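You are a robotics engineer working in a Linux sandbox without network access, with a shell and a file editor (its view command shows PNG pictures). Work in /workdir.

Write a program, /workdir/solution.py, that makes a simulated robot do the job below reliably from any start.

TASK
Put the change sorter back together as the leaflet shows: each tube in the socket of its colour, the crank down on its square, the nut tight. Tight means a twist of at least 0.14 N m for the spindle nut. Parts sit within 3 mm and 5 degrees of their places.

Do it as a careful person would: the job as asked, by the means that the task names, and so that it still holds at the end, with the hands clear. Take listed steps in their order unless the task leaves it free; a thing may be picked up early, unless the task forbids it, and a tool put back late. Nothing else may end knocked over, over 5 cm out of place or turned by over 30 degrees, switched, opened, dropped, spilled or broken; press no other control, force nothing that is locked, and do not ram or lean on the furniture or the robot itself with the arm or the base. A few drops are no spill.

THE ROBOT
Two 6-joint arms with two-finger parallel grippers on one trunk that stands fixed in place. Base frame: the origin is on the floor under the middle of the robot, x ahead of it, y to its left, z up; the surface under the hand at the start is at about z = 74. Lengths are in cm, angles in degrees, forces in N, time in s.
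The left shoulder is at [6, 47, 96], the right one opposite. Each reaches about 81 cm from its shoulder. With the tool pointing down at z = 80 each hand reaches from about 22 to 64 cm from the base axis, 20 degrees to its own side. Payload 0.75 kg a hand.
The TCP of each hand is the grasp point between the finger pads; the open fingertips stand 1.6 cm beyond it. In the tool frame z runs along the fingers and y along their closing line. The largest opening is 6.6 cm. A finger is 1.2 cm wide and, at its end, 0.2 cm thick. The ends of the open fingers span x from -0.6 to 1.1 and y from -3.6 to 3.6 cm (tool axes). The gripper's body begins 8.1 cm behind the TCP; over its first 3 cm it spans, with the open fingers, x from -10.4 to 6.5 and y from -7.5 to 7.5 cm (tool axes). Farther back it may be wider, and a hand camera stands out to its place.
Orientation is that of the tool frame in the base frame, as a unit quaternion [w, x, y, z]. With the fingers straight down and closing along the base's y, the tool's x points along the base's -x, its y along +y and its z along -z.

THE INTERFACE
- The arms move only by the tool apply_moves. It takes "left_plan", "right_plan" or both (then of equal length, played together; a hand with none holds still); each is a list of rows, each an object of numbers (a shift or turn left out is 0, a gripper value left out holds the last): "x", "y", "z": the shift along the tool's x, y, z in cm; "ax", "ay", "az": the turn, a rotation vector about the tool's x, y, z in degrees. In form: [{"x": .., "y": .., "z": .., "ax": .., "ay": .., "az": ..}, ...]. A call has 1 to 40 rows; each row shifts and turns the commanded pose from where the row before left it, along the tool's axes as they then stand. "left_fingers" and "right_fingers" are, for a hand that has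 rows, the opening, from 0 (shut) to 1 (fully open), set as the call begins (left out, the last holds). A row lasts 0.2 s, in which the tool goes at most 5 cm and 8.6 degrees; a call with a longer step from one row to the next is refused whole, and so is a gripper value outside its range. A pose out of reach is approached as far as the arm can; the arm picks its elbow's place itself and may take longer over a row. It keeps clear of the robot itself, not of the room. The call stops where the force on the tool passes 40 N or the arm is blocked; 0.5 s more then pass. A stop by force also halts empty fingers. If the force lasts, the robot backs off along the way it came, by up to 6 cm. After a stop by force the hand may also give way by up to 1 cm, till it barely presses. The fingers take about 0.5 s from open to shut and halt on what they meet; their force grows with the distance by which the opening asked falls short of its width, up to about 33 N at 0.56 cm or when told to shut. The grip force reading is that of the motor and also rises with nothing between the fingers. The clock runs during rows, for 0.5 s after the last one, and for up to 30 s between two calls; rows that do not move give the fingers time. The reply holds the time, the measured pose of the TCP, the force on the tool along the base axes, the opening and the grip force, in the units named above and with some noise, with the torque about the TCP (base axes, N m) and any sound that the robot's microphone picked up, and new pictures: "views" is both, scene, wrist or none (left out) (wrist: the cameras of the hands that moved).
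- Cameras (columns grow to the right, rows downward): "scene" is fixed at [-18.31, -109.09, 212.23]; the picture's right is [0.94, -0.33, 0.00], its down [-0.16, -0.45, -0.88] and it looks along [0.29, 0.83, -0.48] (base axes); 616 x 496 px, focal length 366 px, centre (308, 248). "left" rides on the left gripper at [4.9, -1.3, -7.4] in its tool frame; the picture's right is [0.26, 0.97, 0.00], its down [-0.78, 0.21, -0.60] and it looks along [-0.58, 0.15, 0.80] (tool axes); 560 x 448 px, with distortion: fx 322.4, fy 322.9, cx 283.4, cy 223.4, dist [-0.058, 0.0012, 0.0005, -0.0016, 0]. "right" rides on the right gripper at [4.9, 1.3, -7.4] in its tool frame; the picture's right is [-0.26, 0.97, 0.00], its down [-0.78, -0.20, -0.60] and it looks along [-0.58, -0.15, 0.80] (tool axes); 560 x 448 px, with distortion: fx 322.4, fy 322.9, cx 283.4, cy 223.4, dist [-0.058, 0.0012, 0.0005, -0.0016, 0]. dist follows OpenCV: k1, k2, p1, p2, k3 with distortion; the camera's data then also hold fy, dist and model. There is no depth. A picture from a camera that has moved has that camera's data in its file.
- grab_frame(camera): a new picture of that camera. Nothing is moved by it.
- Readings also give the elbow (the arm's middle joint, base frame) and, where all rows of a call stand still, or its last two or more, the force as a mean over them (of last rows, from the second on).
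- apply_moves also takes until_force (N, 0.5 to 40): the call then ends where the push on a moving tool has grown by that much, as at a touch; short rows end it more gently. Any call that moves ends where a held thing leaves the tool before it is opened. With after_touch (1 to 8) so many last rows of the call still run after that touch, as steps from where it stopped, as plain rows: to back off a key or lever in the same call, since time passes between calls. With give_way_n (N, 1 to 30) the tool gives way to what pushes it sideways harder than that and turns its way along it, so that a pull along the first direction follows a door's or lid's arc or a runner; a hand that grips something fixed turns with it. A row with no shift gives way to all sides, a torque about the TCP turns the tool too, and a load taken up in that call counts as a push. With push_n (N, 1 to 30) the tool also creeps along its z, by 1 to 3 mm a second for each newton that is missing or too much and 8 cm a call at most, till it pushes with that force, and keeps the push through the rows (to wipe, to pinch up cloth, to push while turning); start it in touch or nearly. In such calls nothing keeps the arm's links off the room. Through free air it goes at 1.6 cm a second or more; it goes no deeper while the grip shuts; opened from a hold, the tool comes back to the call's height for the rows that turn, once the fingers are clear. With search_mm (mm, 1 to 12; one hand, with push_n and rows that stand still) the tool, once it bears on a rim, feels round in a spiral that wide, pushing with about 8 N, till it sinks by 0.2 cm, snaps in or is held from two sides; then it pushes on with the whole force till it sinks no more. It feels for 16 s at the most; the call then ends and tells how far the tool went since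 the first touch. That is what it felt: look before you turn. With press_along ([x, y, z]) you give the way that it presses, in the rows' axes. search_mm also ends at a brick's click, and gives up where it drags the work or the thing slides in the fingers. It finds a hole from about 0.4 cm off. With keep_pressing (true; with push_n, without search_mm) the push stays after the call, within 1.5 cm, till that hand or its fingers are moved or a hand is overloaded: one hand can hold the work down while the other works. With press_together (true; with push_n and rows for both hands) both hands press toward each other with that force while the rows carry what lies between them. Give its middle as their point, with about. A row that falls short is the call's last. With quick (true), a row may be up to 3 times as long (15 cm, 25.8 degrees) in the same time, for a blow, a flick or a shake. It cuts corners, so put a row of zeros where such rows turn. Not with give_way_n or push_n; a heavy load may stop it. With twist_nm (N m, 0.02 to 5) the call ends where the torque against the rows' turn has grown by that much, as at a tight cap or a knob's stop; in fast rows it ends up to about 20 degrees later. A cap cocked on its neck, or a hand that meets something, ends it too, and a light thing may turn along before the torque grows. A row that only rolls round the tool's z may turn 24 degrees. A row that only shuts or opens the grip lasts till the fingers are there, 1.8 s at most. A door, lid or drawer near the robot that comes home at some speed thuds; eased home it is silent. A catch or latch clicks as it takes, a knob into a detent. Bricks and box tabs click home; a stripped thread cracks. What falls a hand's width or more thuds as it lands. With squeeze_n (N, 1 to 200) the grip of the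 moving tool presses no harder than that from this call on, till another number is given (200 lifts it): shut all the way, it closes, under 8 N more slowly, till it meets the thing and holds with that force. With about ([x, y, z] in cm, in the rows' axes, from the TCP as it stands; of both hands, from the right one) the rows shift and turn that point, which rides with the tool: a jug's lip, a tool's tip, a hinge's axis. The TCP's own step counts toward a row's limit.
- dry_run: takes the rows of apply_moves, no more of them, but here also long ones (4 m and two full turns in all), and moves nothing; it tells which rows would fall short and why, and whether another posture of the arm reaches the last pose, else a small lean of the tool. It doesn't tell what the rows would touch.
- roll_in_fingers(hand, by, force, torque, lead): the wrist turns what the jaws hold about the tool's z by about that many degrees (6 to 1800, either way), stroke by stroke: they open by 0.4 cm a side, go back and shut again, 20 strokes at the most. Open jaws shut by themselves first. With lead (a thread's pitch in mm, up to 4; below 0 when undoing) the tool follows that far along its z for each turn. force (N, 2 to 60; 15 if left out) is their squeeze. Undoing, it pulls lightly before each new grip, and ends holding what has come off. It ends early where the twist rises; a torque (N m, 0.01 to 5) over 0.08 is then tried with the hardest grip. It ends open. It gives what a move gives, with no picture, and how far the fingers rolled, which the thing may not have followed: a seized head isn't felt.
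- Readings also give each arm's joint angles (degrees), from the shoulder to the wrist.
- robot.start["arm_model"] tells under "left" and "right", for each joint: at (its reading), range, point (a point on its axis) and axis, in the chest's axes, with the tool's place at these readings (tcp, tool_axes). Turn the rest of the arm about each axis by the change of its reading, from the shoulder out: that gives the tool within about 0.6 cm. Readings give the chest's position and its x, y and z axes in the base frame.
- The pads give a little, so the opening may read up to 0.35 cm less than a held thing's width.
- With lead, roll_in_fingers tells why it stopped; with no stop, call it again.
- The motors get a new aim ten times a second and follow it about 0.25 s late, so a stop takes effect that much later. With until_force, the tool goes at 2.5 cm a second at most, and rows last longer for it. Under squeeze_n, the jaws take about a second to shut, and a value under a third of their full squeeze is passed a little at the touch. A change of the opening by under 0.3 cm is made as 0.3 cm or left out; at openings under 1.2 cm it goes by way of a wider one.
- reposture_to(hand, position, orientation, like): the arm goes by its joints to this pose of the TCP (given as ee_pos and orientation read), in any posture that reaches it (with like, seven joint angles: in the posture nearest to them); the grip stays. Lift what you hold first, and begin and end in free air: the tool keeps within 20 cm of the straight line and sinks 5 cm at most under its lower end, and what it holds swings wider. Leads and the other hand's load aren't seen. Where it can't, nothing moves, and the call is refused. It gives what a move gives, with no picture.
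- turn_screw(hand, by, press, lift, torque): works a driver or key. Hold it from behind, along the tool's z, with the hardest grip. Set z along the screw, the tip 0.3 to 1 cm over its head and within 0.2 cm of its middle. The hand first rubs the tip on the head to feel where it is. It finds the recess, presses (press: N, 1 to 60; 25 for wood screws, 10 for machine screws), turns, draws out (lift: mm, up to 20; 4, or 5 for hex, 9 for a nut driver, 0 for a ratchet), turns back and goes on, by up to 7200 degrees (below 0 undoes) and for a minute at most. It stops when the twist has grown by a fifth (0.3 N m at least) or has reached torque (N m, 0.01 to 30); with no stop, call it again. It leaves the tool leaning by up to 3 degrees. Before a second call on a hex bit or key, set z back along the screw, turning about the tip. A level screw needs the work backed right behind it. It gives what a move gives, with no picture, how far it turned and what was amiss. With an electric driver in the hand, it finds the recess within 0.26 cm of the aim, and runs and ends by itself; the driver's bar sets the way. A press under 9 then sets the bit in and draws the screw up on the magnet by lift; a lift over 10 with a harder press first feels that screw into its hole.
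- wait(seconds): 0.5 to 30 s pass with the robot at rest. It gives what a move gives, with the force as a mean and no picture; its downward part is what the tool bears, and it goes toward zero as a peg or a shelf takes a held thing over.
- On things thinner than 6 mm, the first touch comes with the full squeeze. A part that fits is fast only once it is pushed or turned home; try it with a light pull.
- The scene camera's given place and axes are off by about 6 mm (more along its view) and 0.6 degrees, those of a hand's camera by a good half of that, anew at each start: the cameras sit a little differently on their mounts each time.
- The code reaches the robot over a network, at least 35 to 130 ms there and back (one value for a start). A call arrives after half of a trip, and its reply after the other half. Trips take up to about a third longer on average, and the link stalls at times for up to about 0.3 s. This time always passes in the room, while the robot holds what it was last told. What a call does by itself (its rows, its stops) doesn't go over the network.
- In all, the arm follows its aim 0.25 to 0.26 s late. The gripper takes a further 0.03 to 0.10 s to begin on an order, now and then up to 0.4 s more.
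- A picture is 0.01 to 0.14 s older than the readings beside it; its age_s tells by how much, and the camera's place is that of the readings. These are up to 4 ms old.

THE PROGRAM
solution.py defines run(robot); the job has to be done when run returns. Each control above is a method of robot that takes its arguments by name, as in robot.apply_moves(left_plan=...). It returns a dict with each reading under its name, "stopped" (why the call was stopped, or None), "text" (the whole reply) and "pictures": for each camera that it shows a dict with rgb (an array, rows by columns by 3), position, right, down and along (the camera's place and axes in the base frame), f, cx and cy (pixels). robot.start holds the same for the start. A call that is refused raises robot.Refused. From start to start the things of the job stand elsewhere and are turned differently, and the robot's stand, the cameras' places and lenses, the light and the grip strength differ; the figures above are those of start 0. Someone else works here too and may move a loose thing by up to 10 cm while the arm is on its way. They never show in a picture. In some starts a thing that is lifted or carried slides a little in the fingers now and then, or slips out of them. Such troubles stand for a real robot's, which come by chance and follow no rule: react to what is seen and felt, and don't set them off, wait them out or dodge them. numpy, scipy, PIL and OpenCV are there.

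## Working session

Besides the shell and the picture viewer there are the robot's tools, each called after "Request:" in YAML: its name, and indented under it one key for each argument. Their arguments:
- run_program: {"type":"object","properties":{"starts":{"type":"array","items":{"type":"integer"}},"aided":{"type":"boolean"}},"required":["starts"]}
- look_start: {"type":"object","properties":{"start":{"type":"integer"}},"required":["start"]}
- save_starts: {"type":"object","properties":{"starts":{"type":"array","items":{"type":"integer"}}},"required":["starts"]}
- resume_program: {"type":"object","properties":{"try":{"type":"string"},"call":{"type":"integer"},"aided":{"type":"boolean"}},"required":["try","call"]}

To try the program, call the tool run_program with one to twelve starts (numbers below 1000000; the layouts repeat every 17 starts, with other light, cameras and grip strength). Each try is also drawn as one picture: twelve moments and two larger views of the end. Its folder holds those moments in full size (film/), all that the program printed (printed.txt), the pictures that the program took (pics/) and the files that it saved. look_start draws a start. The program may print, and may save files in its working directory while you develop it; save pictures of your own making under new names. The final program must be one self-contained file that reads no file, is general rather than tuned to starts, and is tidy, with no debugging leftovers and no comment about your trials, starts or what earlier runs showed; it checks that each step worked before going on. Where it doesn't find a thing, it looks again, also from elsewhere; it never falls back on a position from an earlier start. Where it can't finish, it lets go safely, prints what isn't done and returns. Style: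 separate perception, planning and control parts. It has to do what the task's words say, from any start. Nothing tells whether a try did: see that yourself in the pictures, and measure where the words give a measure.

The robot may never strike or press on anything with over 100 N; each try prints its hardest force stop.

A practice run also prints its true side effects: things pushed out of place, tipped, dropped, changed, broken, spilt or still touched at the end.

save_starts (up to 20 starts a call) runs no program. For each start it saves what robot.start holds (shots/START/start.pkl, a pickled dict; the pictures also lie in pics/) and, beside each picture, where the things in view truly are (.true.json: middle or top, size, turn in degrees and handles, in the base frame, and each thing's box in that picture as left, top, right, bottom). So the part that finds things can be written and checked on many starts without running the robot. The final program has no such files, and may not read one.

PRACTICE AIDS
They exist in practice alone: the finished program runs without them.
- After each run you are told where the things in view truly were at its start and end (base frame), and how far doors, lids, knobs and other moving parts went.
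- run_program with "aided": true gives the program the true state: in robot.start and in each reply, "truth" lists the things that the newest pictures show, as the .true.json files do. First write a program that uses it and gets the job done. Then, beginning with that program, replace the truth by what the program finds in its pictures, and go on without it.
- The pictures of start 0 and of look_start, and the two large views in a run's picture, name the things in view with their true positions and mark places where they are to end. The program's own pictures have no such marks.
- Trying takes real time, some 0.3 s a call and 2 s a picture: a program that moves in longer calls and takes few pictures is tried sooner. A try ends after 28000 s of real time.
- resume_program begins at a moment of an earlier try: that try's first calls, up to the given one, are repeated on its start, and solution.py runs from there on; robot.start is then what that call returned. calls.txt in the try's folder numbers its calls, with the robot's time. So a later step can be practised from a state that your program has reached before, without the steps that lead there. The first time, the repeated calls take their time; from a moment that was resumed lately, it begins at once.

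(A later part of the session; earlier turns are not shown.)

```bash
cd /workdir; cat src/e_planning.py; sed -n 100,135p runs/066_start433/calls.txt | cut -c1-250
```

```text
# =============================================================================
# Planning
# =============================================================================

APPROACH = 7.0      # how far behind a grasp the hand stops to look
LIFT = 4.0          # how far a part is lifted from where it stood
HOVER = 1.2         # how far above its first touch a part is held to be looked at
OPEN_ROOM = 2.2     # how far from everything a hand stays while it travels
STROKE_WORTH = 800  # the cost of a stroke, times its span

# The spans of distance, and of angle from the vertical, from which to look.
ViewStyle = namedtuple('ViewStyle', 'distances slants may_stay')
SURVEY_VIEW = ViewStyle((38, 46), (0, 30), False)
CLOSE_VIEW = ViewStyle((22, 36), (5, 35), False)
SEARCH_VIEW = ViewStyle((28, 40), (20, 45), False)
SIDE_VIEW = ViewStyle((20, 42), (35, 75), True)
NEAR_VIEW = ViewStyle((15, 21), (25, 50), True)

# offset: how the part's frame is turned, by its symmetry, for the grasp; tip: how far the part is tipped into it;
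# passing: a pose in the air, and the transfer by which the other hand takes the part on from there.
Transfer = namedtuple('Transfer', 'cost hand grasp offset tip seat passing',
                      defaults=[None, None, np.eye(4), 0, None, None])
NO_TRANSFER = Transfer(np.inf)
# transfer: the hand and its grasp on a post; places: the poses that the base takes; blockers: the parts in its way.
Drag = namedtuple('Drag', 'transfer places blockers')


class Obstacles:
    """The table, and the bodies and balls that a hand has to keep clear of.

    table is the level of its top, and front the least x to which it is known to reach.
    """

    def __init__(self, table, bodies, balls=None, front=-np.inf):
        self.table, self.bodies, self.balls, self.front = table, bodies, balls, front

    def clearance(self, centres, radii):
        """Least gap, up to 3 cm, that each set of balls leaves to the obstacles."""
        def gaps_to(centre, radius):
            return np.sqrt(np.abs(squares - points @ (2 * centre) + centre @ centre)) - radii - radius

        points = centres.reshape(-1, 3)
        radii, squares = np.broadcast_to(radii, centres.shape[:-1]).ravel(), np.einsum('ni,ni->n', points, points)
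        gaps = np.minimum(points[:, 2] - self.table + 0.4 - radii, 3.0)
        for shape, pose in self.bodies:
            near = np.flatnonzero(gaps_to(transform(pose, shape.centre[None])[0], shape.radius) < 3)
            local = transform(inverse(pose), points[near])
            inside = (np.maximum(shape.low - local, local - shape.high) < 3 + radii[near, None]).all(1)
            near, local = near[inside], local[inside]
            if len(near):
                gaps[near] = np.minimum(gaps[near], shape.distance(local) - radii[near])
        if self.balls is not None:
            for centre, radius in zip(*self.balls):
                gaps = np.minimum(gaps, gaps_to(centre, radius) - 3.0)
        return gaps.reshape(centres.shape[:-1]).min(-1)

    def hides(self, points, eye):
        """Which of the points something hides from the eye."""
        rays = unit(eye - points)
        hidden = np.zeros(len(points), bool)
        for shape, pose in self.bodies:
            local = transform(inverse(pose), np.vstack([points + 0.5 * rays, eye]))
            hidden |= shape.hides(local[:-1], local[-1])
        if self.balls is not None:
            offsets = self.balls[0][:, None] - points
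            along = np.clip((offsets * rays).sum(2), 0, np.linalg.norm(eye - points, axis=1))
            misses = np.linalg.norm(offsets - along[..., None] * rays, axis=2)
            hidden |= (misses < self.balls[1][:, None] + 0.4).any(0)
        return hidden

    def arm_clearance(self, linkage, joints, carried):
        """Least gap that an arm leaves in each of the postures, with the balls that its tool carries."""
        postures = joints.reshape(-1, 6)
        batches = np.array_split(postures, len(postures) * len(carried) // 40000 + 1)
        gaps = [self.clearance(*linkage.balls(batch, carried)) for batch in batches]
        return np.concatenate(gaps).reshape(joints.shape[:-1])


def equivalents(pose, period):
    """The pose turned about its z by each multiple of the period."""
    return pose @ turn('z', np.arange(0, 360, period))


def station_costs(linkage, grasps, poses, rise, obstacles=None, letting_go=False, leeway=0.0):
    """Cost of each grasp (rows) on a part at each pose (columns), with the way to and from it.

    It is high near the ends of the arm's reach and near obstacles, and infinite beyond the leeway.
    """
    if len(grasps) > 1 and len(grasps) * len(poses) > 3000:
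        halves = grasps[:len(grasps) // 2], grasps[len(grasps) // 2:]
        return np.vstack([station_costs(linkage, half, poses, rise, obstacles, letting_go, leeway) for half in halves])
    tools = poses[None] @ np.array([grasp.pose for grasp in grasps])[:, None]
    joints = linkage.solve(np.array([tools, tools @ shift(z=-2.5), tools @ shift(z=-APPROACH), shift(z=rise) @ tools]))
    margin = np.minimum(joint_margin(joints) + 10 * leeway, 2 * (spare_reach(joints) + leeway))
    costs = np.where(margin > 0.3, 12 / (np.maximum(margin, 0) + 1) + (joints[..., 3] / 90) ** 2, np.inf).max(0)
    if obstacles is not None:
        openings = np.array([release_opening(grasp.width) if letting_go else grasp.opening for grasp in grasps])
        for opening in np.unique(openings):
            chosen = np.isfinite(costs) & (openings == opening)[:, None]
            room = obstacles.arm_clearance(linkage, joints[:, chosen], hand_balls(opening)).min(0)
            costs[chosen] += np.where(room + leeway > 0.02, 4 * np.maximum(1 - room / 0.8, 0) ** 2, np.inf)
    return costs


def release_opening(width):
    return max(width + 0.6, 1.3)


def rise_over(seat):
    """How far above its place a part is held to be looked at."""
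    return max([ledge.height for ledge in seat.ledges], default=0) + HOVER


def seat_costs(linkage, grasps, host, seat, obstacles=None, leeway=0.0):
    """Cost of each grasp (rows) at each of a seat's equal places (columns).

    Also the span of the clockwise stroke that is best made from there, which is none without a thread.
    """
    lowest = seat.slide - seat.thread
    targets = equivalents(host @ seat.pose @ shift(z=lowest), seat.turns) @ seat.stance
    costs = station_costs(linkage, grasps, targets, rise_over(seat) - lowest, obstacles, True, leeway)
    if not seat.thread:
        return costs + seat.awkwardness, np.zeros_like(costs)
    spans = np.arange(0, 181, seat.turns)
    worst = np.maximum.accumulate([np.roll(costs, span // seat.turns, 1) for span in spans])[spans >= 40]
    totals = STROKE_WORTH / spans[spans >= 40, None, None] + 2 * worst
    return totals.min(0), spans[spans >= 40][totals.argmin(0)]


def looking_ahead(linkages, host, seat, next_part, next_seat):
    """The seat, with the cost of each of its equal places for the part that goes onto this one."""
    costs = np.array([min(seat_costs(linkage, next_part.grasps, place, next_seat)[0].min() for linkage in linkages)
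                      for place in equivalents(host @ seat.pose, seat.turns)]).clip(0, 20)
    return seat._replace(awkwardness=costs - costs.min())


def cheapest(transfers):
    return min([NO_TRANSFER, *transfers], key=lambda transfer: transfer.cost)


def tipping(grasp, tips):
    """How a part turns between the pads of a grasp as it is tipped by this angle, or by each of these."""
    level = (inverse(grasp.hinge) @ grasp.pose @ shift(z=0.6))[2, 3]
    return grasp.hinge @ about((0, 0, level), turn('x', tips)) @ inverse(grasp.hinge)


def shunning(part, failures):
    """The part, with a higher cost for each grasp that is like more than one of these."""
    def weighed(grasp):
        likes = sum(np.less(gap(grasp.pose, failure.pose), (3, 25)).all() for failure in failures)
        return grasp._replace(cost=grasp.cost + 2 * max(likes - 1, 0))

    righting = part.righting._replace(grasps=list(map(weighed, part.righting.grasps)))
    return part._replace(grasps=list(map(weighed, part.grasps)), righting=righting)


def plan_picks(linkage, part, pose, obstacles, tips=(0,)):
    """The ways, best first, in which a hand can pick a part up, tipping it by one of the tips."""
    offsets, picks = equivalents(np.eye(4), part.symmetry), []
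    tipped = [grasp._replace(pose=turned @ grasp.pose) for grasp in part.grasps for turned in tipping(grasp, tips)]
    costs = station_costs(linkage, tipped, pose @ offsets, LIFT, obstacles).reshape(-1, len(tips), len(offsets))
    for grasp, table in zip(part.grasps, costs + np.abs(tips)[:, None] / 2):
        i, j = np.unravel_index(table.argmin(), table.shape)
        if abs(tips[i]) > 36:       # so that the upper finger still gets behind the part's edge
            grasp = grasp._replace(opening=min(grasp.opening, 2.5))
        if np.isfinite(table[i, j]):
            picks.append(Transfer(table[i, j] / 2 + grasp.cost, linkage.hand, grasp, offsets[j], tips[i]))
    return sorted(picks, key=lambda pick: pick.cost)


def plan_transfer(linkages, part, pose, host, seat, obstacles, tips=(0,)):
    """The best hand and grasp to take a part from its pose to a seat."""
    transfers = []
    for linkage in linkages:
        picks = plan_picks(linkage, part, pose, obstacles, tips)
        if picks:
            costs = seat_costs(linkage, [pick.grasp for pick in picks], host, seat, obstacles)[0].min(1)
            transfers += [pick._replace(cost=pick.cost + cost, seat=seat) for pick, cost in zip(picks, costs)]
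    return cheapest(transfers)


def hand_gaps(first, second):
    """The gap that two hands leave between them, for each first (rows) and each second grasp (columns)."""
    balls = hand_balls(3.0, coarse=True)
    these, those = (transform(np.array([grasp.pose for grasp in grasps]), balls[:, :3]) for grasps in (first, second))
    return np.array([(np.linalg.norm(those[:, :, None] - centres, axis=3) - balls[:, 3:] - balls[:, 3]).min((1, 2))
                     for centres in these])


def plan_passing(linkages, part, pose, host, seat, obstacles, tips=(0,)):
    """A transfer in which one hand picks a part up and passes it to the other."""
    meetings = np.concatenate([equivalents(shift(x, y, obstacles.table + 17 + abs(tilt) / 18), ROUND) @ turn('y', tilt)
                               for x, y, tilt in product((24, 30), (-8, 0, 8), (0, 90, -90))])
    transfers = []
    for giver, taker in permutations(linkages):
        picks = plan_picks(giver, part, pose, obstacles, tips)
        ends = seat_costs(taker, part.grasps, host, seat, obstacles)[0].min(1) + [grasp.cost for grasp in part.grasps]
        gives, takes = [pick.grasp for pick in picks], [grasp for grasp, end in zip(part.grasps, ends) if end < np.inf]
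        if not (gives and takes):
            continue
        giving = station_costs(giver, gives, meetings, 0) + [[pick.cost] for pick in picks] + lean_of(meetings) / 15
        taking = station_costs(taker, takes, meetings, LIFT) + ends[ends < np.inf, None]
        pairs, choices = np.argwhere(hand_gaps(gives, takes) > 3.0), []
        for k in range(len(meetings)):
            totals = giving[pairs[:, 0], k] + taking[pairs[:, 1], k]
            usable = np.flatnonzero(totals < np.inf)
            choices += [(totals[pair], *pairs[pair], k) for pair in usable[np.argsort(totals[usable])[:60]]]
        for cost, i, j, k in sorted(choices)[:600]:
            held = giver.solve(meetings[k] @ gives[i].pose)
            beside = Obstacles(obstacles.table, obstacles.bodies, giver.balls(held, hand_balls(0, coarse=True)))
            coming = taker.solve(meetings[k] @ takes[j].pose @ shift(z=-APPROACH))
            if (beside.arm_clearance(taker, coming, hand_balls(takes[j].opening)) > OPEN_ROOM + 0.4
                    and obstacles.clearance(transform(meetings[k], part.shape.samples), 0) > OPEN_ROOM + 0.6):
                second = Transfer(0, taker.hand, takes[j], seat=seat)
                transfers.append(picks[i]._replace(cost=cost, seat=seat, passing=(meetings[k], second)))
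                break
    return cheapest(transfers)


def free_spots(part, obstacles, random):
    """Poses on the table, in its frame and in no order, where a part can stand with room all round."""
    spots = np.array([(x, y, 0) for x in np.arange(max(obstacles.front + 3, 27), 58, 2) for y in range(-42, 43, 2)])
    extent = np.linalg.norm(part.shape.samples[:, :2], axis=1).max()
    room = Obstacles(0, obstacles.bodies).clearance((spots + [0, 0, obstacles.table + 1])[:, None], extent)
    return shift(*random.permutation(spots[room > np.interp(extent, [3, 7], [2.9, 1.2])]).T)


def plan_relay(linkages, part, pose, host, seat, obstacles, random):
    """A transfer to a spot on the table from which a second one reaches the seat."""
    table, spots = shift(z=obstacles.table), free_spots(part, obstacles, random)
    between_arms = sorted(spots[35:], key=lambda spot: spot[0, 3] + 1.2 * abs(spot[1, 3]))[:70:2]
    spots = equivalents(np.reshape([*spots[:35], *between_arms], (-1, 1, 4, 4)), ROUND)
    legs = np.full((2, spots.shape[0] * spots.shape[1]), np.inf)
    for linkage in linkages:
        ends = (station_costs(linkage, part.grasps, equivalents(pose, part.symmetry), LIFT, obstacles),
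                seat_costs(linkage, part.grasps, host, seat, obstacles)[0])
        for leg, end in zip(legs, ends):
            costs = end.min(1) + [grasp.cost for grasp in part.grasps]
            chosen = [i for i in np.argsort(costs)[:40] if np.isfinite(costs[i])]
            if chosen:
                middle = station_costs(linkage, [part.grasps[i] for i in chosen], table @ np.concatenate(spots), LIFT)
                np.minimum(leg, (middle + costs[chosen, None]).min(0), out=leg)
    totals = legs.reshape(2, len(spots), -1, part.symmetry // ROUND).min(2).sum(0)
    best = NO_TRANSFER
    for i in np.argsort(totals.min(1))[:12]:
        spot = spots[i, totals[i].argmin()]
        first = plan_transfer(linkages, part, pose, table, Seat('table', spot, part.symmetry), obstacles)
        cost = max(first.cost, plan_transfer(linkages, part, table @ spot, host, seat, obstacles).cost)
        if cost < best.cost:
            best = first._replace(cost=cost)
    return best


def table_seats(part, tilts, obstacles, random, count):
    """Seats at so many free spots of the table, turned every way, for a part at each of the tilts."""
    spots = equivalents(free_spots(part, obstacles, random)[:count, None], 30).reshape(-1, 4, 4)
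    return [Seat('table', spot, 360, stance=stance) for stance, spot in product(part.shape.resting(tilts), spots)]


def plan_set_down(linkage, grasp, seats, obstacles):
    """The best of these seats on the table for a part that is held by this grasp."""
    if not seats:
        return NO_TRANSFER
    places = shift(z=obstacles.table) @ np.array([seat.pose @ seat.stance for seat in seats])
    costs = station_costs(linkage, [grasp], places, LIFT, obstacles, True)[0] + lean_of(places) / 15
    return Transfer(costs.min(), linkage.hand, grasp, seat=seats[costs.argmin()])


def plan_righting(linkages, part, pose, obstacles, random):
    """A transfer that sets a fallen part on its foot or, failing that, lays it so that the next one can."""
    def laying(pose, seats):
        transfers = []
        for linkage in linkages:
            for pick in plan_picks(linkage, part, pose, obstacles)[:24]:
                end = plan_set_down(linkage, pick.grasp, seats, obstacles)
                transfers.append(pick._replace(cost=pick.cost + end.cost, seat=end.seat))
        return cheapest(transfers)

    footings = table_seats(part, part.righting.tilts, obstacles, random, 8)
    best = laying(pose, footings)
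    sides = table_seats(part, part.righting.sides, obstacles, random, 20) if best.cost > 15 else []
    for _ in range(8 if sides else 0):
        turning = laying(pose, [sides[i] for i in random.permutation(len(sides))[:12]])
        if turning.hand:
            then = laying(shift(z=obstacles.table) @ turning.seat.pose @ turning.seat.stance, footings)
            best = cheapest([best, turning._replace(cost=turning.cost + then.cost)])
    return best


def plan_order(linkages, pose):
    """The tubes in the order in which they are best set into a base at this pose: the most hemmed in first."""
    def strain(name):
        bodies = [(PARTS[other].shape, pose @ SEATS[other].pose) for other in waiting if other != name]
        grasps, obstacles = PARTS[name].grasps, Obstacles(pose[2, 3], [*bodies, (PARTS['base'].shape, pose)])
        costs = [seat_costs(linkage, grasps, pose, SEATS[name], obstacles)[0].min(1) for linkage in linkages]
        return max(np.add(costs, [grasp.cost for grasp in grasps]).min(), 6)

    waiting, order = list(TUBES), []
    while waiting:
        order.insert(0, min(reversed(waiting), key=strain))
        waiting.remove(order[0])
    return order


def ease_of_seats(pose):
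    """How easily the arms reach the seats of a base at this pose: below 0 if it is too far off or faces away."""
    facing = abs(wrap(yaw_of(pose) - 90)) - np.interp(pose[0, 3], [30, 42, 50, 58], [-60, 0, 48, 72])
    return min(facing / 15, (58.5 - pose[0, 3]) / 4)


def ease_of_rider(linkages, part, pose, obstacles):
    """The same measure for a part that lies on the base, with its pose and the obstacles in the base's frame."""
    grasps = []
    for grasp in (*part.grasps, *part.righting.grasps):
        tools, balls = equivalents(pose, part.symmetry) @ grasp.pose, hand_balls(grasp.opening)
        room = obstacles.clearance(transform(tools, balls[:, :3]), balls[:, 3])
        grasps += [grasp._replace(pose=tool) for tool in tools[room > 0.12]]

    def ease(base):
        costs = [station_costs(linkage, grasps, base[None], LIFT).min() for linkage in linkages if grasps]
        return min(ease_of_seats(base) + 0.5, 2 - min(costs, default=np.inf) / 4)

    return ease


def dragged(pose, post, step, ease):
    """The poses of the base as a post is drawn along by such steps, until the ease reaches 1; or None."""
    places = [pose]
    while ease(places[-1]) < 1:
        if len(places) > 24:
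            return None
        lever = places[-1][:3, :3] @ post
        angle = np.degrees(np.cross(lever, step)[2] / (FOOT_CIRCLE ** 2 + lever @ lever))
        places.append(shift(*step) @ about(places[-1][:3, 3] + lever, turn('z', angle)) @ places[-1])
    return np.array(places)


def plan_drag(linkages, pose, ease, load, loose, obstacles):
    """The best way to draw the base within reach by a post.

    load holds the bodies that go along, in the base's frame, and loose, by name, those that could make way.
    """
    def is_in_way(body):
        gaps = Obstacles(0, [body]).clearance(transform(places, rim), 0)
        return gaps.min() < min(gaps[0], 1.5) - 0.3

    rim = PARTS['base'].shape.samples[PARTS['base'].shape.samples[:, 2] < POST_TOP]
    drags = [Drag(NO_TRANSFER, None, [])]
    for (post, grasps), heading in product(POST_GRASPS.items(), range(90, 271, 15)):
        places = dragged(pose, post, turn('z', heading)[:3, 0], ease)
        if places is None or any(map(is_in_way, obstacles.bodies)):
            continue
        blockers = [name for name, body in loose.items() if is_in_way(body)]
        staying = [*obstacles.bodies, *(body for name, body in loose.items() if name not in blockers)]
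        for linkage in linkages:
            costs = np.array([grasp.cost + len(places) / 2 + 12 * len(blockers) for grasp in grasps])
            for place in places[[0, len(places) // 2, -1]]:
                around = Obstacles(obstacles.table, [*staying, *((shape, place @ local) for shape, local in load)])
                costs += station_costs(linkage, grasps, place[None], 0, around)[:, 0] / 3
            drags.append(Drag(Transfer(costs.min(), linkage.hand, grasps[costs.argmin()]), places, blockers))
    return min(drags, key=lambda drag: drag.transfer.cost)


def plan_route(linkage, start, goal, carried, obstacles):
    """Way points in joint angles that lead clear of the obstacles to the goal, or None."""
    def room(first, second):
        return obstacles.arm_clearance(linkage, linkage.line(first, second, 1.5, 5.0), carried).min()

    def exits(joints, *steps):
        """Postures in the open that are reached from this one by such steps up, inward and back along the tool."""
        tool, here = linkage.tool(joints), obstacles.arm_clearance(linkage, joints, carried)
        inward = unit(SHOULDER[linkage.hand][:2] - tool[:2, 3])
        options = linkage.solve(np.array([shift(*(back * inward), up) @ tool @ shift(z=-draw)
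                                          for up, back, draw in product(*steps)]))
        options[0] = joints
        options = options[joint_margin(options) > min(joint_margin(joints) - 0.1, 1)]
        options = options[obstacles.arm_clearance(linkage, options, carried) > OPEN_ROOM + 0.2]
        return [option for option in options if room(joints, option) > min(here - 0.35, 1.5)]

    def gateways(joints):
        return (exits(joints, (0, 3, 7, 12, 18, 26), (0, 7, 16), (0, 6))
                or exits(joints, range(0, 13, 2), np.arange(0, 8, 1.5), range(0, 9, 2))[:10])

    def effort(route):
        """How far the joints go, and how far the tool gets above the table and towards its edge."""
        stops = np.array([start, *route, goal])
        x, _, z = linkage.tool(np.linspace(stops[:-1], stops[1:], 4))[..., :3, 3].T
        return (np.linalg.norm(np.diff(stops, axis=0)[:, :5], axis=1).sum()
                + 2 * z.mean() + 15 * np.maximum(obstacles.front + 7 - x, 0).mean())

    routes = sorted(map(list, product(gateways(start), gateways(goal))), key=effort)
    routes = routes[:20] + routes[20::5] + [[out, resting_joints(linkage), into] for out, into in routes[::11]]
    for route in routes:
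        if all(room(first, second) > OPEN_ROOM for first, second in zip(route, route[1:])):
            return route + [goal]
    return None


def resting_joints(linkage):
    return linkage.solve(shift(24, 48 * SIDE[linkage.hand], 108) @ DOWN)


def plan_view(linkage, joints, lens, held, points, weights, style, obstacles, random, across=None):
    """Joint angles, best first, at which the hand's camera sees the most of the points past what is held.

    held has points of that, in the tool's axes. With across, the place of another camera,
    views that cross its line of sight are preferred.
    """
    def worth(cameras):
        """What each point (columns) is worth in the picture of each camera (rows), if nothing hides it."""
        sights = cameras[:, None, :3, 3] - points
        ranges = np.linalg.norm(sights, axis=2)
        slants = np.degrees(np.arccos(sights[..., 2] / ranges))
        return (weights * lens.sees(transform(inverse(cameras), points), cover, 15)
                * np.minimum(style.distances[0] / ranges, 1) * (slants < style.slants[1] + 18))

    count, middle = 5000, np.average(points, 0, weights)
    aims = points[random.choice(len(points), count, p=weights / weights.sum())]
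    aims += random.uniform(0, 1, (count, 1)) * (middle - aims)
    cameras = (shift(*aims.T) @ turn('z', random.uniform(0, 360, count))
               @ turn('y', 180 - random.uniform(*style.slants, count))
               @ turn('z', random.uniform(0, 360, count))
               @ shift(z=-random.uniform(*style.distances, count))
               @ turn('x', random.uniform(-18, 4, count)))
    mount = CAMERA_MOUNT[linkage.hand]
    angles = linkage.solve(cameras @ inverse(mount))
    usable = (joint_margin(angles) > 8) & (cameras[:, 0, 3] > 22) & (np.abs(cameras[:, 1, 3]) < 58)
    usable[usable] = obstacles.arm_clearance(linkage, angles[usable], hand_balls(FULL_OPENING)) > 2.9
    angles = angles[usable]
    if style.may_stay and obstacles.arm_clearance(linkage, joints, hand_balls(FULL_OPENING)) > 2.0:
        angles = np.vstack([angles, joints])
    cameras = linkage.tool(angles) @ mount

    cover = lens.cover([(inverse(mount), FULL_OPENING)], 12, held=transform(inverse(mount), held))
    totals = np.concatenate([worth(batch).sum(1) for batch in np.array_split(cameras, 10)])
    travel = np.abs(angles - joints).max(1, initial=0)
    ease = np.where(travel > 0, 1 - travel / 500, 1.2)
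    if across is not None:
        crossing = np.cross(unit(cameras[:, :3, 3] - middle), unit(across - middle))
        ease *= 0.3 + np.linalg.norm(crossing, axis=1)
    scores = {i: ease[i] * (worth(cameras[i, None]) * ~obstacles.hides(points, cameras[i, :3, 3])).sum()
              for i in np.argsort(-totals * ease)[:60]}
    return [angles[i] for i in sorted(scores, key=scores.get, reverse=True)[:6]]
100 230.1 s apply_moves
101 232.5 s apply_moves
102 233.9 s apply_moves
103 236.2 s apply_moves
104 237.0 s apply_moves
105 245.5 s apply_moves
106 246.3 s apply_moves
107 248.3 s apply_moves
108 249.0 s apply_moves
109 250.7 s apply_moves
110 251.9 s apply_moves
111 253.5 s apply_moves
112 256.0 s apply_moves
113 257.5 s apply_moves
114 259.5 s apply_moves
115 260.3 s apply_moves
116 266.5 s apply_moves
117 267.8 s apply_moves
118 269.8 s apply_moves
119 270.5 s apply_moves
120 279.5 s apply_moves
121 281.1 s apply_moves
122 282.2 s apply_moves
123 283.8 s apply_moves
124 284.5 s apply_moves
125 289.6 s apply_moves
126 290.8 s apply_moves
127 292.5 s apply_moves
128 293.3 s apply_moves
129 295.2 s apply_moves
130 296.3 s apply_moves
131 298.0 s apply_moves
132 298.8 s apply_moves
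133 300.9 s apply_moves
134 302.0 s apply_moves
135 303.7 s apply_moves
```

```bash
cd /workdir; cat dev/v2.py; python3 dev/v2.py 066_start433 112 113 115 117 119 122 126 154 2>&1 | tail; grep -n "find_slid" -A48 src/d_world.py | sed -n 1,150p
```

```text
from lib import *
# usage: v2.py run n1 n2 ... : pictures of the looks at these calls, with the world overlaid
run=sys.argv[1];ims=[];lab=[]
for n in sys.argv[2:]:
    raw=n.endswith('r');n=int(n.rstrip('r'))
    j,p=load_job(run,n)
    for pic in p: ims.append(overlay(pic,[],1.4) if raw else overlay_world(j.world,pic,1.4));lab.append('%d %s'%(n,pic.hand))
montage(ims,2,labels=lab)
438:            seen = self.find_slid(picture, name, seen) or seen
439-        if name == 'crank' and name in self.fitted and is_bad(seen):
440-            seen = self.find_turned_crank(picture) or seen
441-        self.log.append((picture.hand, name, seen))
442-        if is_good(seen):
443-            self.take_in(picture, name, seen)
444-            return True
445-        return False if is_bad(seen) and (seen.shown > 0.55 or not self.is_loose(name)) else None
446-
447-    def is_loose(self, name):
448-        return name in SEATS and self.world.holders.get(name) == 'table'
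449-
450:    def find_slid(self, picture, name, seen):
451-        """Seeks a long part along its length, which most of its edges do not tell; returns a far better sighting."""
452-        world, slack = self.world, covariance((0.6, 0.15, 0.05), (0.3, 1, 2))
453-        here = max(filter(None, [seen, self.sight(picture, name, slack)]), key=worth_of)
454-        sightings = [self.sight(picture, name, slack, shift(x)) for x in np.arange(-9, 10, 1.5) if x]
455-        slid = max(filter(is_good, sightings), key=worth_of, default=here)
456-        if slid.colours < 0.8 or slid.edges < here.edges + 0.07 or worth_of(slid) < 1.22 * worth_of(here):
457-            return None
458-        slide = (world.pose(picture.hand + ' camera', name) @ slid.pose)[0, 3]
459-        note('slid', name, slide, here[3:], slid[3:])
460-        world.poses[name] = world.poses[name] @ shift(slide)
461-        world.loosen(name, slack)
462-        return slid
463-
464-    def find_turned_crank(self, picture):
465-        """Seeks the crank all round the spindle, and turns the disc to suit; returns its sighting, if it is sure."""
466-        world, slack = self.world, covariance(0, (0, 0, 6))
467-        sightings = [self.sight(picture, 'crank', slack, turn('z', angle)) for angle in range(0, 360, 12)]
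468-        seen = max(filter(is_good, sightings), key=worth_of, default=None)
469-        if seen is None or seen.shown < 0.3 or seen.edges < 0.52 or seen.colours < 0.7:
470-            return None
471-        angle = yaw_of(world.pose(picture.hand + ' camera', 'crank') @ seen.pose)
472-        note('crank found', angle, seen.shown, seen.edges, seen.colours)
473-        world.poses['disc'] = world.poses['disc'] @ turn('z', angle)
474-        world.loosen('disc', slack)
475-        return seen
476-
477-    def find_square(self, picture):
478-        """Finds how the disc is turned on the spindle, by its square; tells if the picture leaves no doubt."""
479-        world, camera = self.world, picture.hand + ' camera'
480-        pose, spread = world.pose('disc', camera), world.doubt('disc', camera) + covariance(0.06, (0.3, 0.3, 2))
481-        others = self.others(picture, 'disc', pose)
482-        sightings = [fit_outline(HUB_SQUARE, guess, guess, spread, picture, others)
483-                     for guess in pose @ turn('z', np.arange(-45, 45, 6))]
484-        turns = [(seen.edges, yaw_of(inverse(pose) @ seen.pose)) for seen in sightings if seen and seen.shown > 0.6]
485-        edges, angle = max(turns, default=(0, 0))
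486-        note('square', picture.hand, edges, angle, max([e for e, a in turns if abs(wrap(a - angle, 90)) > 7], default=0))
487-        if edges < 0.5 or any(other > edges - 0.12 for other, yaw in turns if abs(wrap(yaw - angle, 90)) > 7):
488-            return False
489-        world.poses['disc'] = world.poses['disc'] @ turn('z', angle)
490-        return True
491-
492-    def seeds(self, picture, name, level):
493-        """Places at this level over the table, not yet taken, at which the picture shows a part's key colour."""
494-        world, colour = self.world, PARTS[name].key[0]
495-        camera = world.pose(picture.hand + ' camera', 'table')
496-        middles, areas = picture.blobs(colour)
497-        rays = picture.lens.rays(middles) @ camera[:3, :3].T
498-        depths = (level - camera[2, 3]) / np.minimum(rays[:, 2], -1e-3)
```

View /workdir/v/a.png

```text
read_image /workdir/v/a.png failed: ret.returncode=1, ret.stderr=b'convert: the picture is 1568x4389 pixels; each side may be at most 4096\n'
```

```bash
cd /workdir; python3 dev/v2.py 066_start433 115 117 119 122 2>&1 | tail
```

```text
(no output)
```

View /workdir/v/a.png

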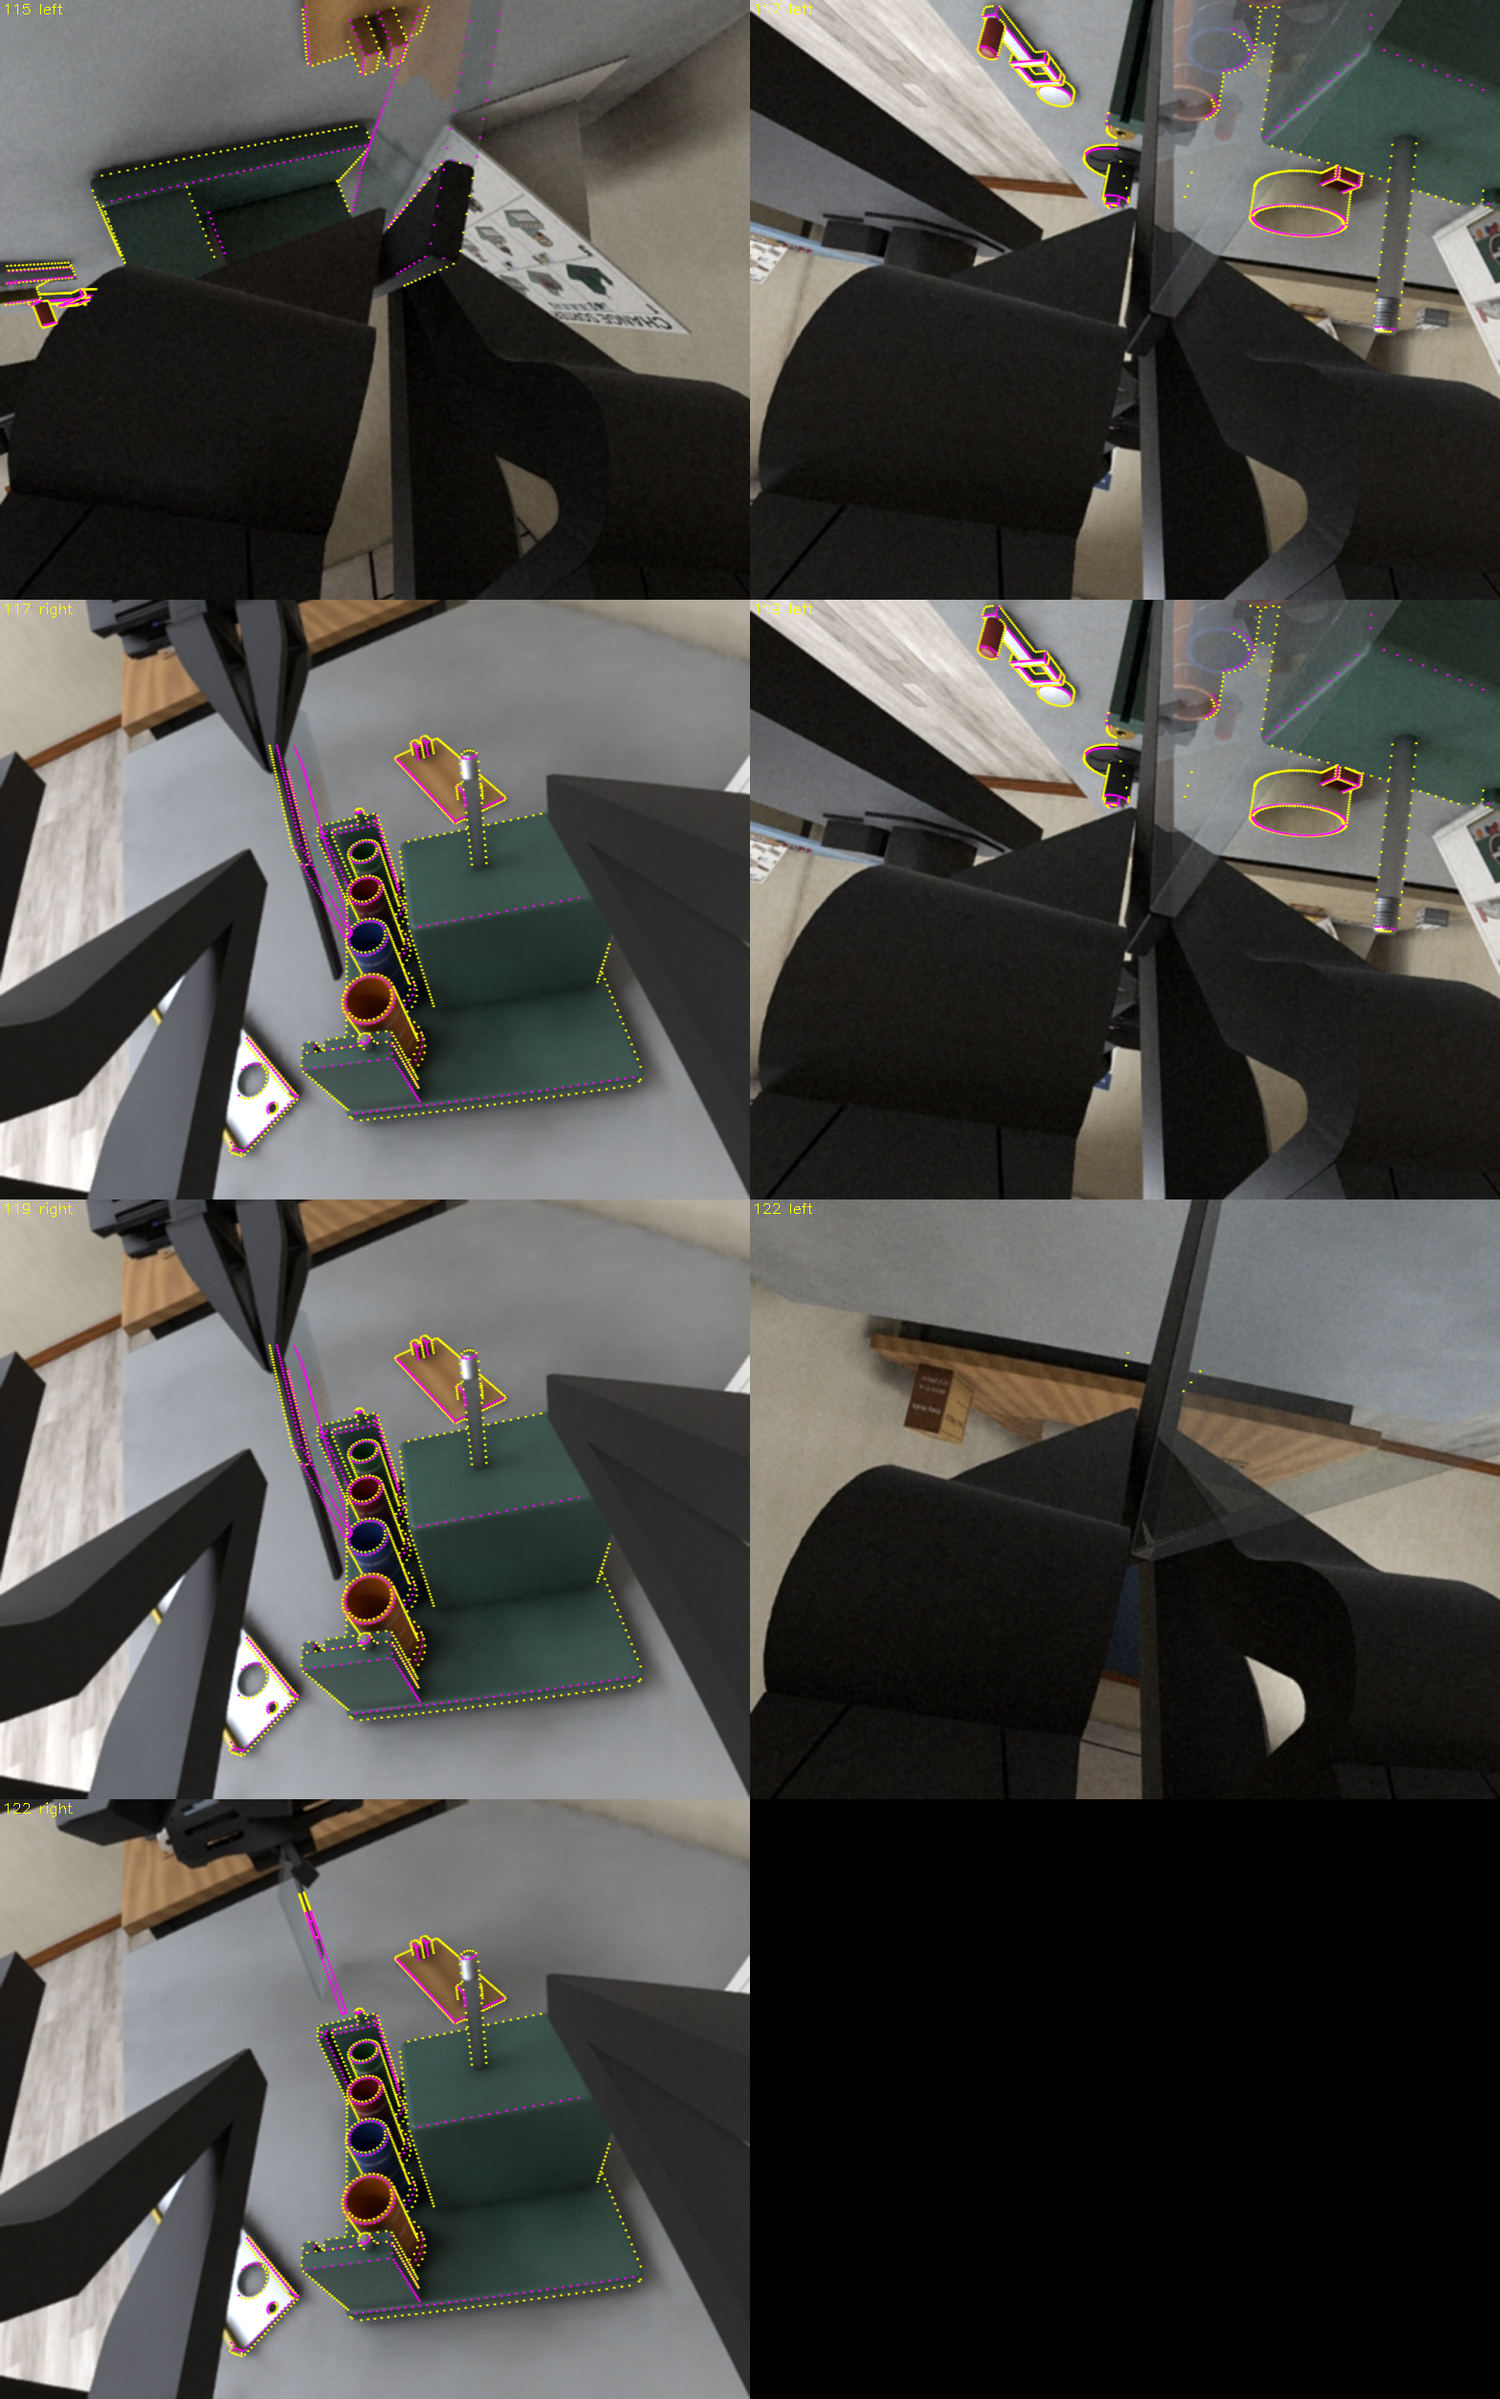

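```bash
cd /workdir; cat dev/lib.py; sed -n 330,449p src/d_world.py; grep -n "^ *11[3-9]\|^ *12[0-2]" runs/066_start433/looks.txt | head -40
```

```text
"""dev: loads the src modules into one namespace"""
import os;os.environ['OMP_NUM_THREADS']=os.environ['OPENBLAS_NUM_THREADS']='1'
import glob,sys,time,pickle
sys.path.insert(0,'/workdir/dev')
for _f in sorted(glob.glob('/workdir/src/*.py')): exec(compile(open(_f).read(),_f,'exec'))
np.set_printoptions(precision=2,suppress=True,linewidth=200)
TRUE={'change sorter base':'base','front shield':'shield','coin rail':'rail','hopper bowl':'bowl','pocket disc':'disc','hand crank':'crank','spindle nut':'nut','shield stand':'stand'}
def true_poses(things):
    out={}
    for t in things:
        n=TRUE.get(t['name'],t['name']);T=shift(*t['centre'][:2],t['foot_top_z'][0])@turn('z',t['yaw'])
        out[n]=T@{'bowl':shift(y=0.45),'crank':shift(x=-0.88)}.get(n,shift())
    if 'shield' in out and 'stand' not in out: out['stand']=out['shield']@shift(z=-.4)
    return out
def layout(s):
    import json
    return true_poses([t for c in ('scene','left','right') for t in json.load(open(f'/workdir/shots/{s%17}/pics/000_{c}.true.json'))['things']])
def records(run):
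    d=run if os.path.isdir(str(run)) else glob.glob('/workdir/runs/%s*'%run)[0]
    out=[]
    with open(d+'/rec.pkl','rb') as f:
        while True:
            try: x=pickle.load(f)
            except (EOFError,pickle.UnpicklingError): break
            if x[0]!='note' and x[2].get('pictures'):
                for v in x[2]['pictures'].values(): v['rgb']=cv2.imdecode(v['rgb'],1)
            out.append(x)
    return out
def montage(ims,cols,path='/workdir/v/a.png',scale=1,labels=None):
    ims=[cv2.resize(i,None,fx=scale,fy=scale,interpolation=cv2.INTER_AREA if scale<1 else cv2.INTER_CUBIC) for i in ims]
    h=max(i.shape[0] for i in ims);w=max(i.shape[1] for i in ims);out=np.zeros((h*-(-len(ims)//cols),w*cols,3),np.uint8)
    for k,i in enumerate(ims):
        y,x=k//cols*h,k%cols*w;out[y:y+i.shape[0],x:x+i.shape[1]]=i[:,:,::-1]
        cv2.putText(out,str(k if labels is None else labels[k]),(x+2,y+14),0,0.5,(0,255,255),1)
    cv2.imwrite(path,out)
def views(run):
    """(hand, reply) of each wrist picture"""
    return [(h,x[2]) for x in records(run) if x[0]!='note' and x[2].get('pictures') for h in x[2]['pictures'] if h!='scene']
def overlay(pic,items,scale=2):
    im=np.clip(pic.image*135,0,255).astype(np.uint8);im=cv2.resize(im,None,fx=scale,fy=scale,interpolation=cv2.INTER_CUBIC)
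    for k,(sh,T) in enumerate(items):
        t=trace(sh,T,pic,[x for j,x in enumerate(items) if j!=k])
        for p,w in zip(t.pixels,t.weights): cv2.circle(im,tuple(np.round(((p+0.5)*scale-0.5)*16).astype(int)),10,(255,255,0) if w>.5 else (255,0,255),-1,cv2.LINE_AA,4)
    return im
def overlay_world(world,pic,scale=2): return overlay(pic,[(PARTS[n].shape,world.pose(n,pic.hand+' camera')) for n in world.parts()],scale)
def plot(series,w=560,h=300,title=''):
    """series: list of (x,y,colour)"""
    X=np.concatenate([s[0] for s in series]);Y=np.concatenate([s[1] for s in series]);im=np.full((h,w,3),255,np.uint8)
    x0,x1,y0,y1=X.min(),X.max()+1e-9,Y.min(),Y.max()+1e-9
    for x,y,c in series:
        P=np.c_[(np.array(x)-x0)/(x1-x0)*(w-20)+10,h-10-(np.array(y)-y0)/(y1-y0)*(h-30)].astype(np.int32)
        cv2.polylines(im,[P],False,c,1)
        for p in P: cv2.circle(im,tuple(map(int,p)),2,c,-1)
    cv2.putText(im,'%s x %.2f..%.2f y %.2f..%.2f'%(title,x0,x1,y0,y1),(30,14),0,.45,(0,0,0),1);return im
def load_job(run,n=None):
    """job as it was after the look at call n (or the last), and that look's pictures"""
    R=records(run);G={'Workbench':type('W',(),{'look':0}),'np':np}
    looks=[(i,x[2]) for i,x in enumerate(R) if x[0]=='note' and x[1]=='look' and (n is None or x[2]['n']<=n)];i,L=looks[-1]
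    src=open('/workdir/dev/rec.py').read();src=src[src.index('def _restore'):src.index('def checkpoint')];exec(src,globals())
    reply=[x for x in R[:i] if x[0]=='apply_moves'][-1][2]
    class Rb: start=reply
    j=_restore(Rb,L['state']);pics=[j.bench.vision.develop(h,reply['pictures'][h]) for h in HANDS if h in reply['pictures']];j.bench.pictures=pics
    return j,pics
def note(*a): print(*[np.r_[x[:3],np.degrees(x[3:])] if isinstance(x,np.ndarray) and x.shape==(6,) else x for x in a])
def checkpoint(*a): pass
        sure = (worths > 0.36).sum() >= 2 if marked else marks >= 0 and (worths > 0.55).sum() >= 3
        self.log.append((marks, sightings))
        return self.Fit(marks + sum(map(worth_of, sightings)) + 0.03 * pose[2, 2], pose, host,
                        sure and not any(map(is_bad, sightings)))

    def add(self, picture, hints=()):
        """Takes in a picture, and poses that are worth trying; returns the fit of the part, once it is sure."""
        world = self.world
        self.bodies = [(PARTS[name].shape, world.pose(name, 'table')) for name in world.parts()]
        self.views = [self.view_of(picture), *self.views[:2]]
        homes = {seat.host: world.pose(seat.host, 'table') @ seat.pose for seat in self.seats if world.knows(seat.host)}
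        guesses = [(pose, self.GUESS_ERROR) for pose in (*homes.values(), *self.leads, *hints)]
        guesses += [guess for seed in self.seeds() for guess in self.guesses(*seed)]
        self.log = []
        fits = [self.refine(*guess, homes) for guess in guesses]
        self.log = list(zip(fits, self.log))
        fits = [fit for fit in sorted(fits, key=lambda fit: -fit.worth) if fit.worth > 0.4 and self.is_borne(fit)]
        self.leads, self.focus = [fit.pose for fit in fits[:3]], self.origin
        if fits and fits[0].worth > self.random.uniform(0.2, 0.8):
            self.focus = transform(fits[0].pose, self.part.shape.centre[None])[0]
        return fits[0] if fits and fits[0].sure else None


class Vision:
    """Finds the parts in the hand cameras' pictures and keeps the world up to date."""

    ROUGH_LOOKS = 7

    def __init__(self, world, start):
        self.world = world
        self.lenses = {hand: Lens(start['pictures'][hand]) for hand in HANDS}
        self.greys = {hand: [] for hand in HANDS}
        self.misses = dict.fromkeys(PARTS, 0)
        self.last_poses = {'base': shift(45, 0, TABLE_LEVEL)}
        self.searches = {}
        self.fitted = {}        # the parts that are done, with the poses on the base in which they were left
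        self.first_looks = []
        self.rough = True       # whether the cameras may still be so far off that an outline is easily mistaken
        self.random = np.random.default_rng(0)
        world.put('shield', 'stand', STAND_SEAT.pose, covariance((0.3, 0.05, 0.03), (2, 0.3, 0.5)))
        self.log = []

    def develop(self, hand, data):
        """The picture that a hand's camera has just taken, by the table's colour in its first ones."""
        lens, rgb, greys, cover = self.lenses[hand], data['rgb'], self.greys[hand], self.cover(hand)
        if len(greys) < 5:
            spots = transform(self.world.pose('table', hand + ' camera'), TABLE_SPOTS[TABLE_SPOTS[:, 0] < 68])
            spots = spots[lens.sees(spots, cover) & (np.linalg.norm(spots, axis=1) > 25)]
            if len(spots) > 35:
                greys.append(np.median(sample(cv2.blur(rgb, (5, 5)), lens.project(spots)[None])[0], 0))
        return Picture(hand, lens, rgb, np.median(greys or rgb[np.isinf(cover)], 0), cover)

    def cover(self, hand):
        """Depth of the robot at each pixel of a hand's camera."""
        world, camera = self.world, hand + ' camera'
        centres, radii = world.balls(OTHER_HAND[hand])
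        return self.lenses[hand].cover([(world.pose(each, camera), world.openings[each]) for each in HANDS], 3,
                                       zip(transform(inverse(world.pose(camera)), centres), radii))

    def calibrate(self, picture):
        """Finds how the camera sits on its hand from the empty fingers."""
        world, hand = self.world, picture.hand
        fingers, expected = Fingers(world.openings[hand]), world.pose(hand, hand + ' camera')
        spread = world.doubt(hand, hand + ' camera') + World.MODEL_ERROR
        picture.cover = np.full_like(picture.cover, np.inf)
        pose, _ = seek_outline(fingers, expected, spread, picture, (), self.random)
        sighting = fit_outline(fingers, pose, expected, spread, picture, (), (12, 6, 3))
        if sighting and sighting.edges > 0.5:
            world.take_in(hand, hand, sighting)
        picture.cover = self.cover(hand)

    def others(self, picture, name, pose):
        """The parts that may hide some of a part at this pose, in the camera's frame."""
        world = self.world
        places = {other: world.pose(other, picture.hand + ' camera') for other in world.parts() if other != name}
        places.update({other: pose @ world.poses[other] for other in world.poses if world.holders[other] == name})
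        return in_line_with(PARTS[name].shape, pose, [(PARTS[other].shape, place) for other, place in places.items()])

    def sight(self, picture, name, slack=0, aside=np.eye(4)):
        """Fits a known part to the picture, near where it is thought to be or so far aside from there."""
        camera, shape = picture.hand + ' camera', PARTS[name].shape
        expected = self.world.pose(name, camera) @ aside
        spread = self.world.doubt(name, camera) + 4 * World.MODEL_ERROR + slack
        others = self.others(picture, name, expected)
        pose, score = seek_outline(shape, expected, spread, picture, others, self.random)
        return fit_outline(shape, pose, expected, spread, picture, others) if np.isfinite(score) else None

    def take_in(self, picture, name, seen):
        error = bearing_error(PARTS[name].shape, seen.pose) if self.rough else World.MODEL_ERROR
        self.world.take_in(picture.hand, name, seen, error)

    def track(self, picture, name):
        """Follows a part; tells if it is where it should be, or None if the picture cannot tell."""
        world = self.world
        if np.linalg.norm(world.pose(name, picture.hand + ' camera')[:3, 3]) > 62:
            return None
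        seen = self.sight(picture, name)
        if seen is None or seen.shown < 0.12:
            return None
        if name not in self.fitted and (seen.edges < 0.58 or not is_good(seen)):
            holder = world.holders[name]
            slack = (world.play(name, 0.3, 0.03) if holder in HANDS else
                     on_table(0.8, 6, world.poses[name]) if holder == 'table' else covariance(0.35, 5))
            loose = self.sight(picture, name, slack)
            if is_good(loose) and loose.shown > 0.3 and loose.edges > seen.edges + 0.09:
                world.loosen(name, slack)
                seen = loose
        if name in ('rail', 'shield') and name not in self.fitted:
            seen = self.find_slid(picture, name, seen) or seen
        if name == 'crank' and name in self.fitted and is_bad(seen):
            seen = self.find_turned_crank(picture) or seen
        self.log.append((picture.hand, name, seen))
        if is_good(seen):
            self.take_in(picture, name, seen)
            return True
        return False if is_bad(seen) and (seen.shown > 0.55 or not self.is_loose(name)) else None

    def is_loose(self, name):
        return name in SEATS and self.world.holders.get(name) == 'table'

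38:115 l:base 0.38/0.60/0.97 l:rail 0.26/0.55/0.17! l:stan 0.33/0.60/0.82 l:shie 0.33/0.68/1.00 l:cran 0.72/0.56/1.00
39:117 l:base 0.30/0.70/0.74 l:bowl 0.98/0.64/0.80 l:disc 0.91/0.66/0.90 l:quar 0.65/0.55/0.11! l:nick 0.55/0.48/0.24! l:shie 0.34/0.26/0.55! l:nut 0.51/0.79/0.97 l:cran 0.99/0.70/1.00 r:base 0.76/0.57/0.85 r:rail 0.32/0.57/0.48 r:quar 0.75/0.79/0.93 r:dime 0.71/0.77/0.97 r:nick 0.75/0.67/0.77 r:penn 0.72/0.66/0.56 r:stan 0.81/0.63/0.89 r:shie 0.61/0.46/0.88
40:122 r:base 0.76/0.58/0.86 r:rail 0.32/0.58/0.35 r:quar 0.75/0.79/0.94 r:dime 0.71/0.79/0.97 r:nick 0.75/0.69/0.82 r:penn 0.72/0.73/0.57 r:stan 0.80/0.62/0.90 r:shie 0.59/0.69/0.84
```

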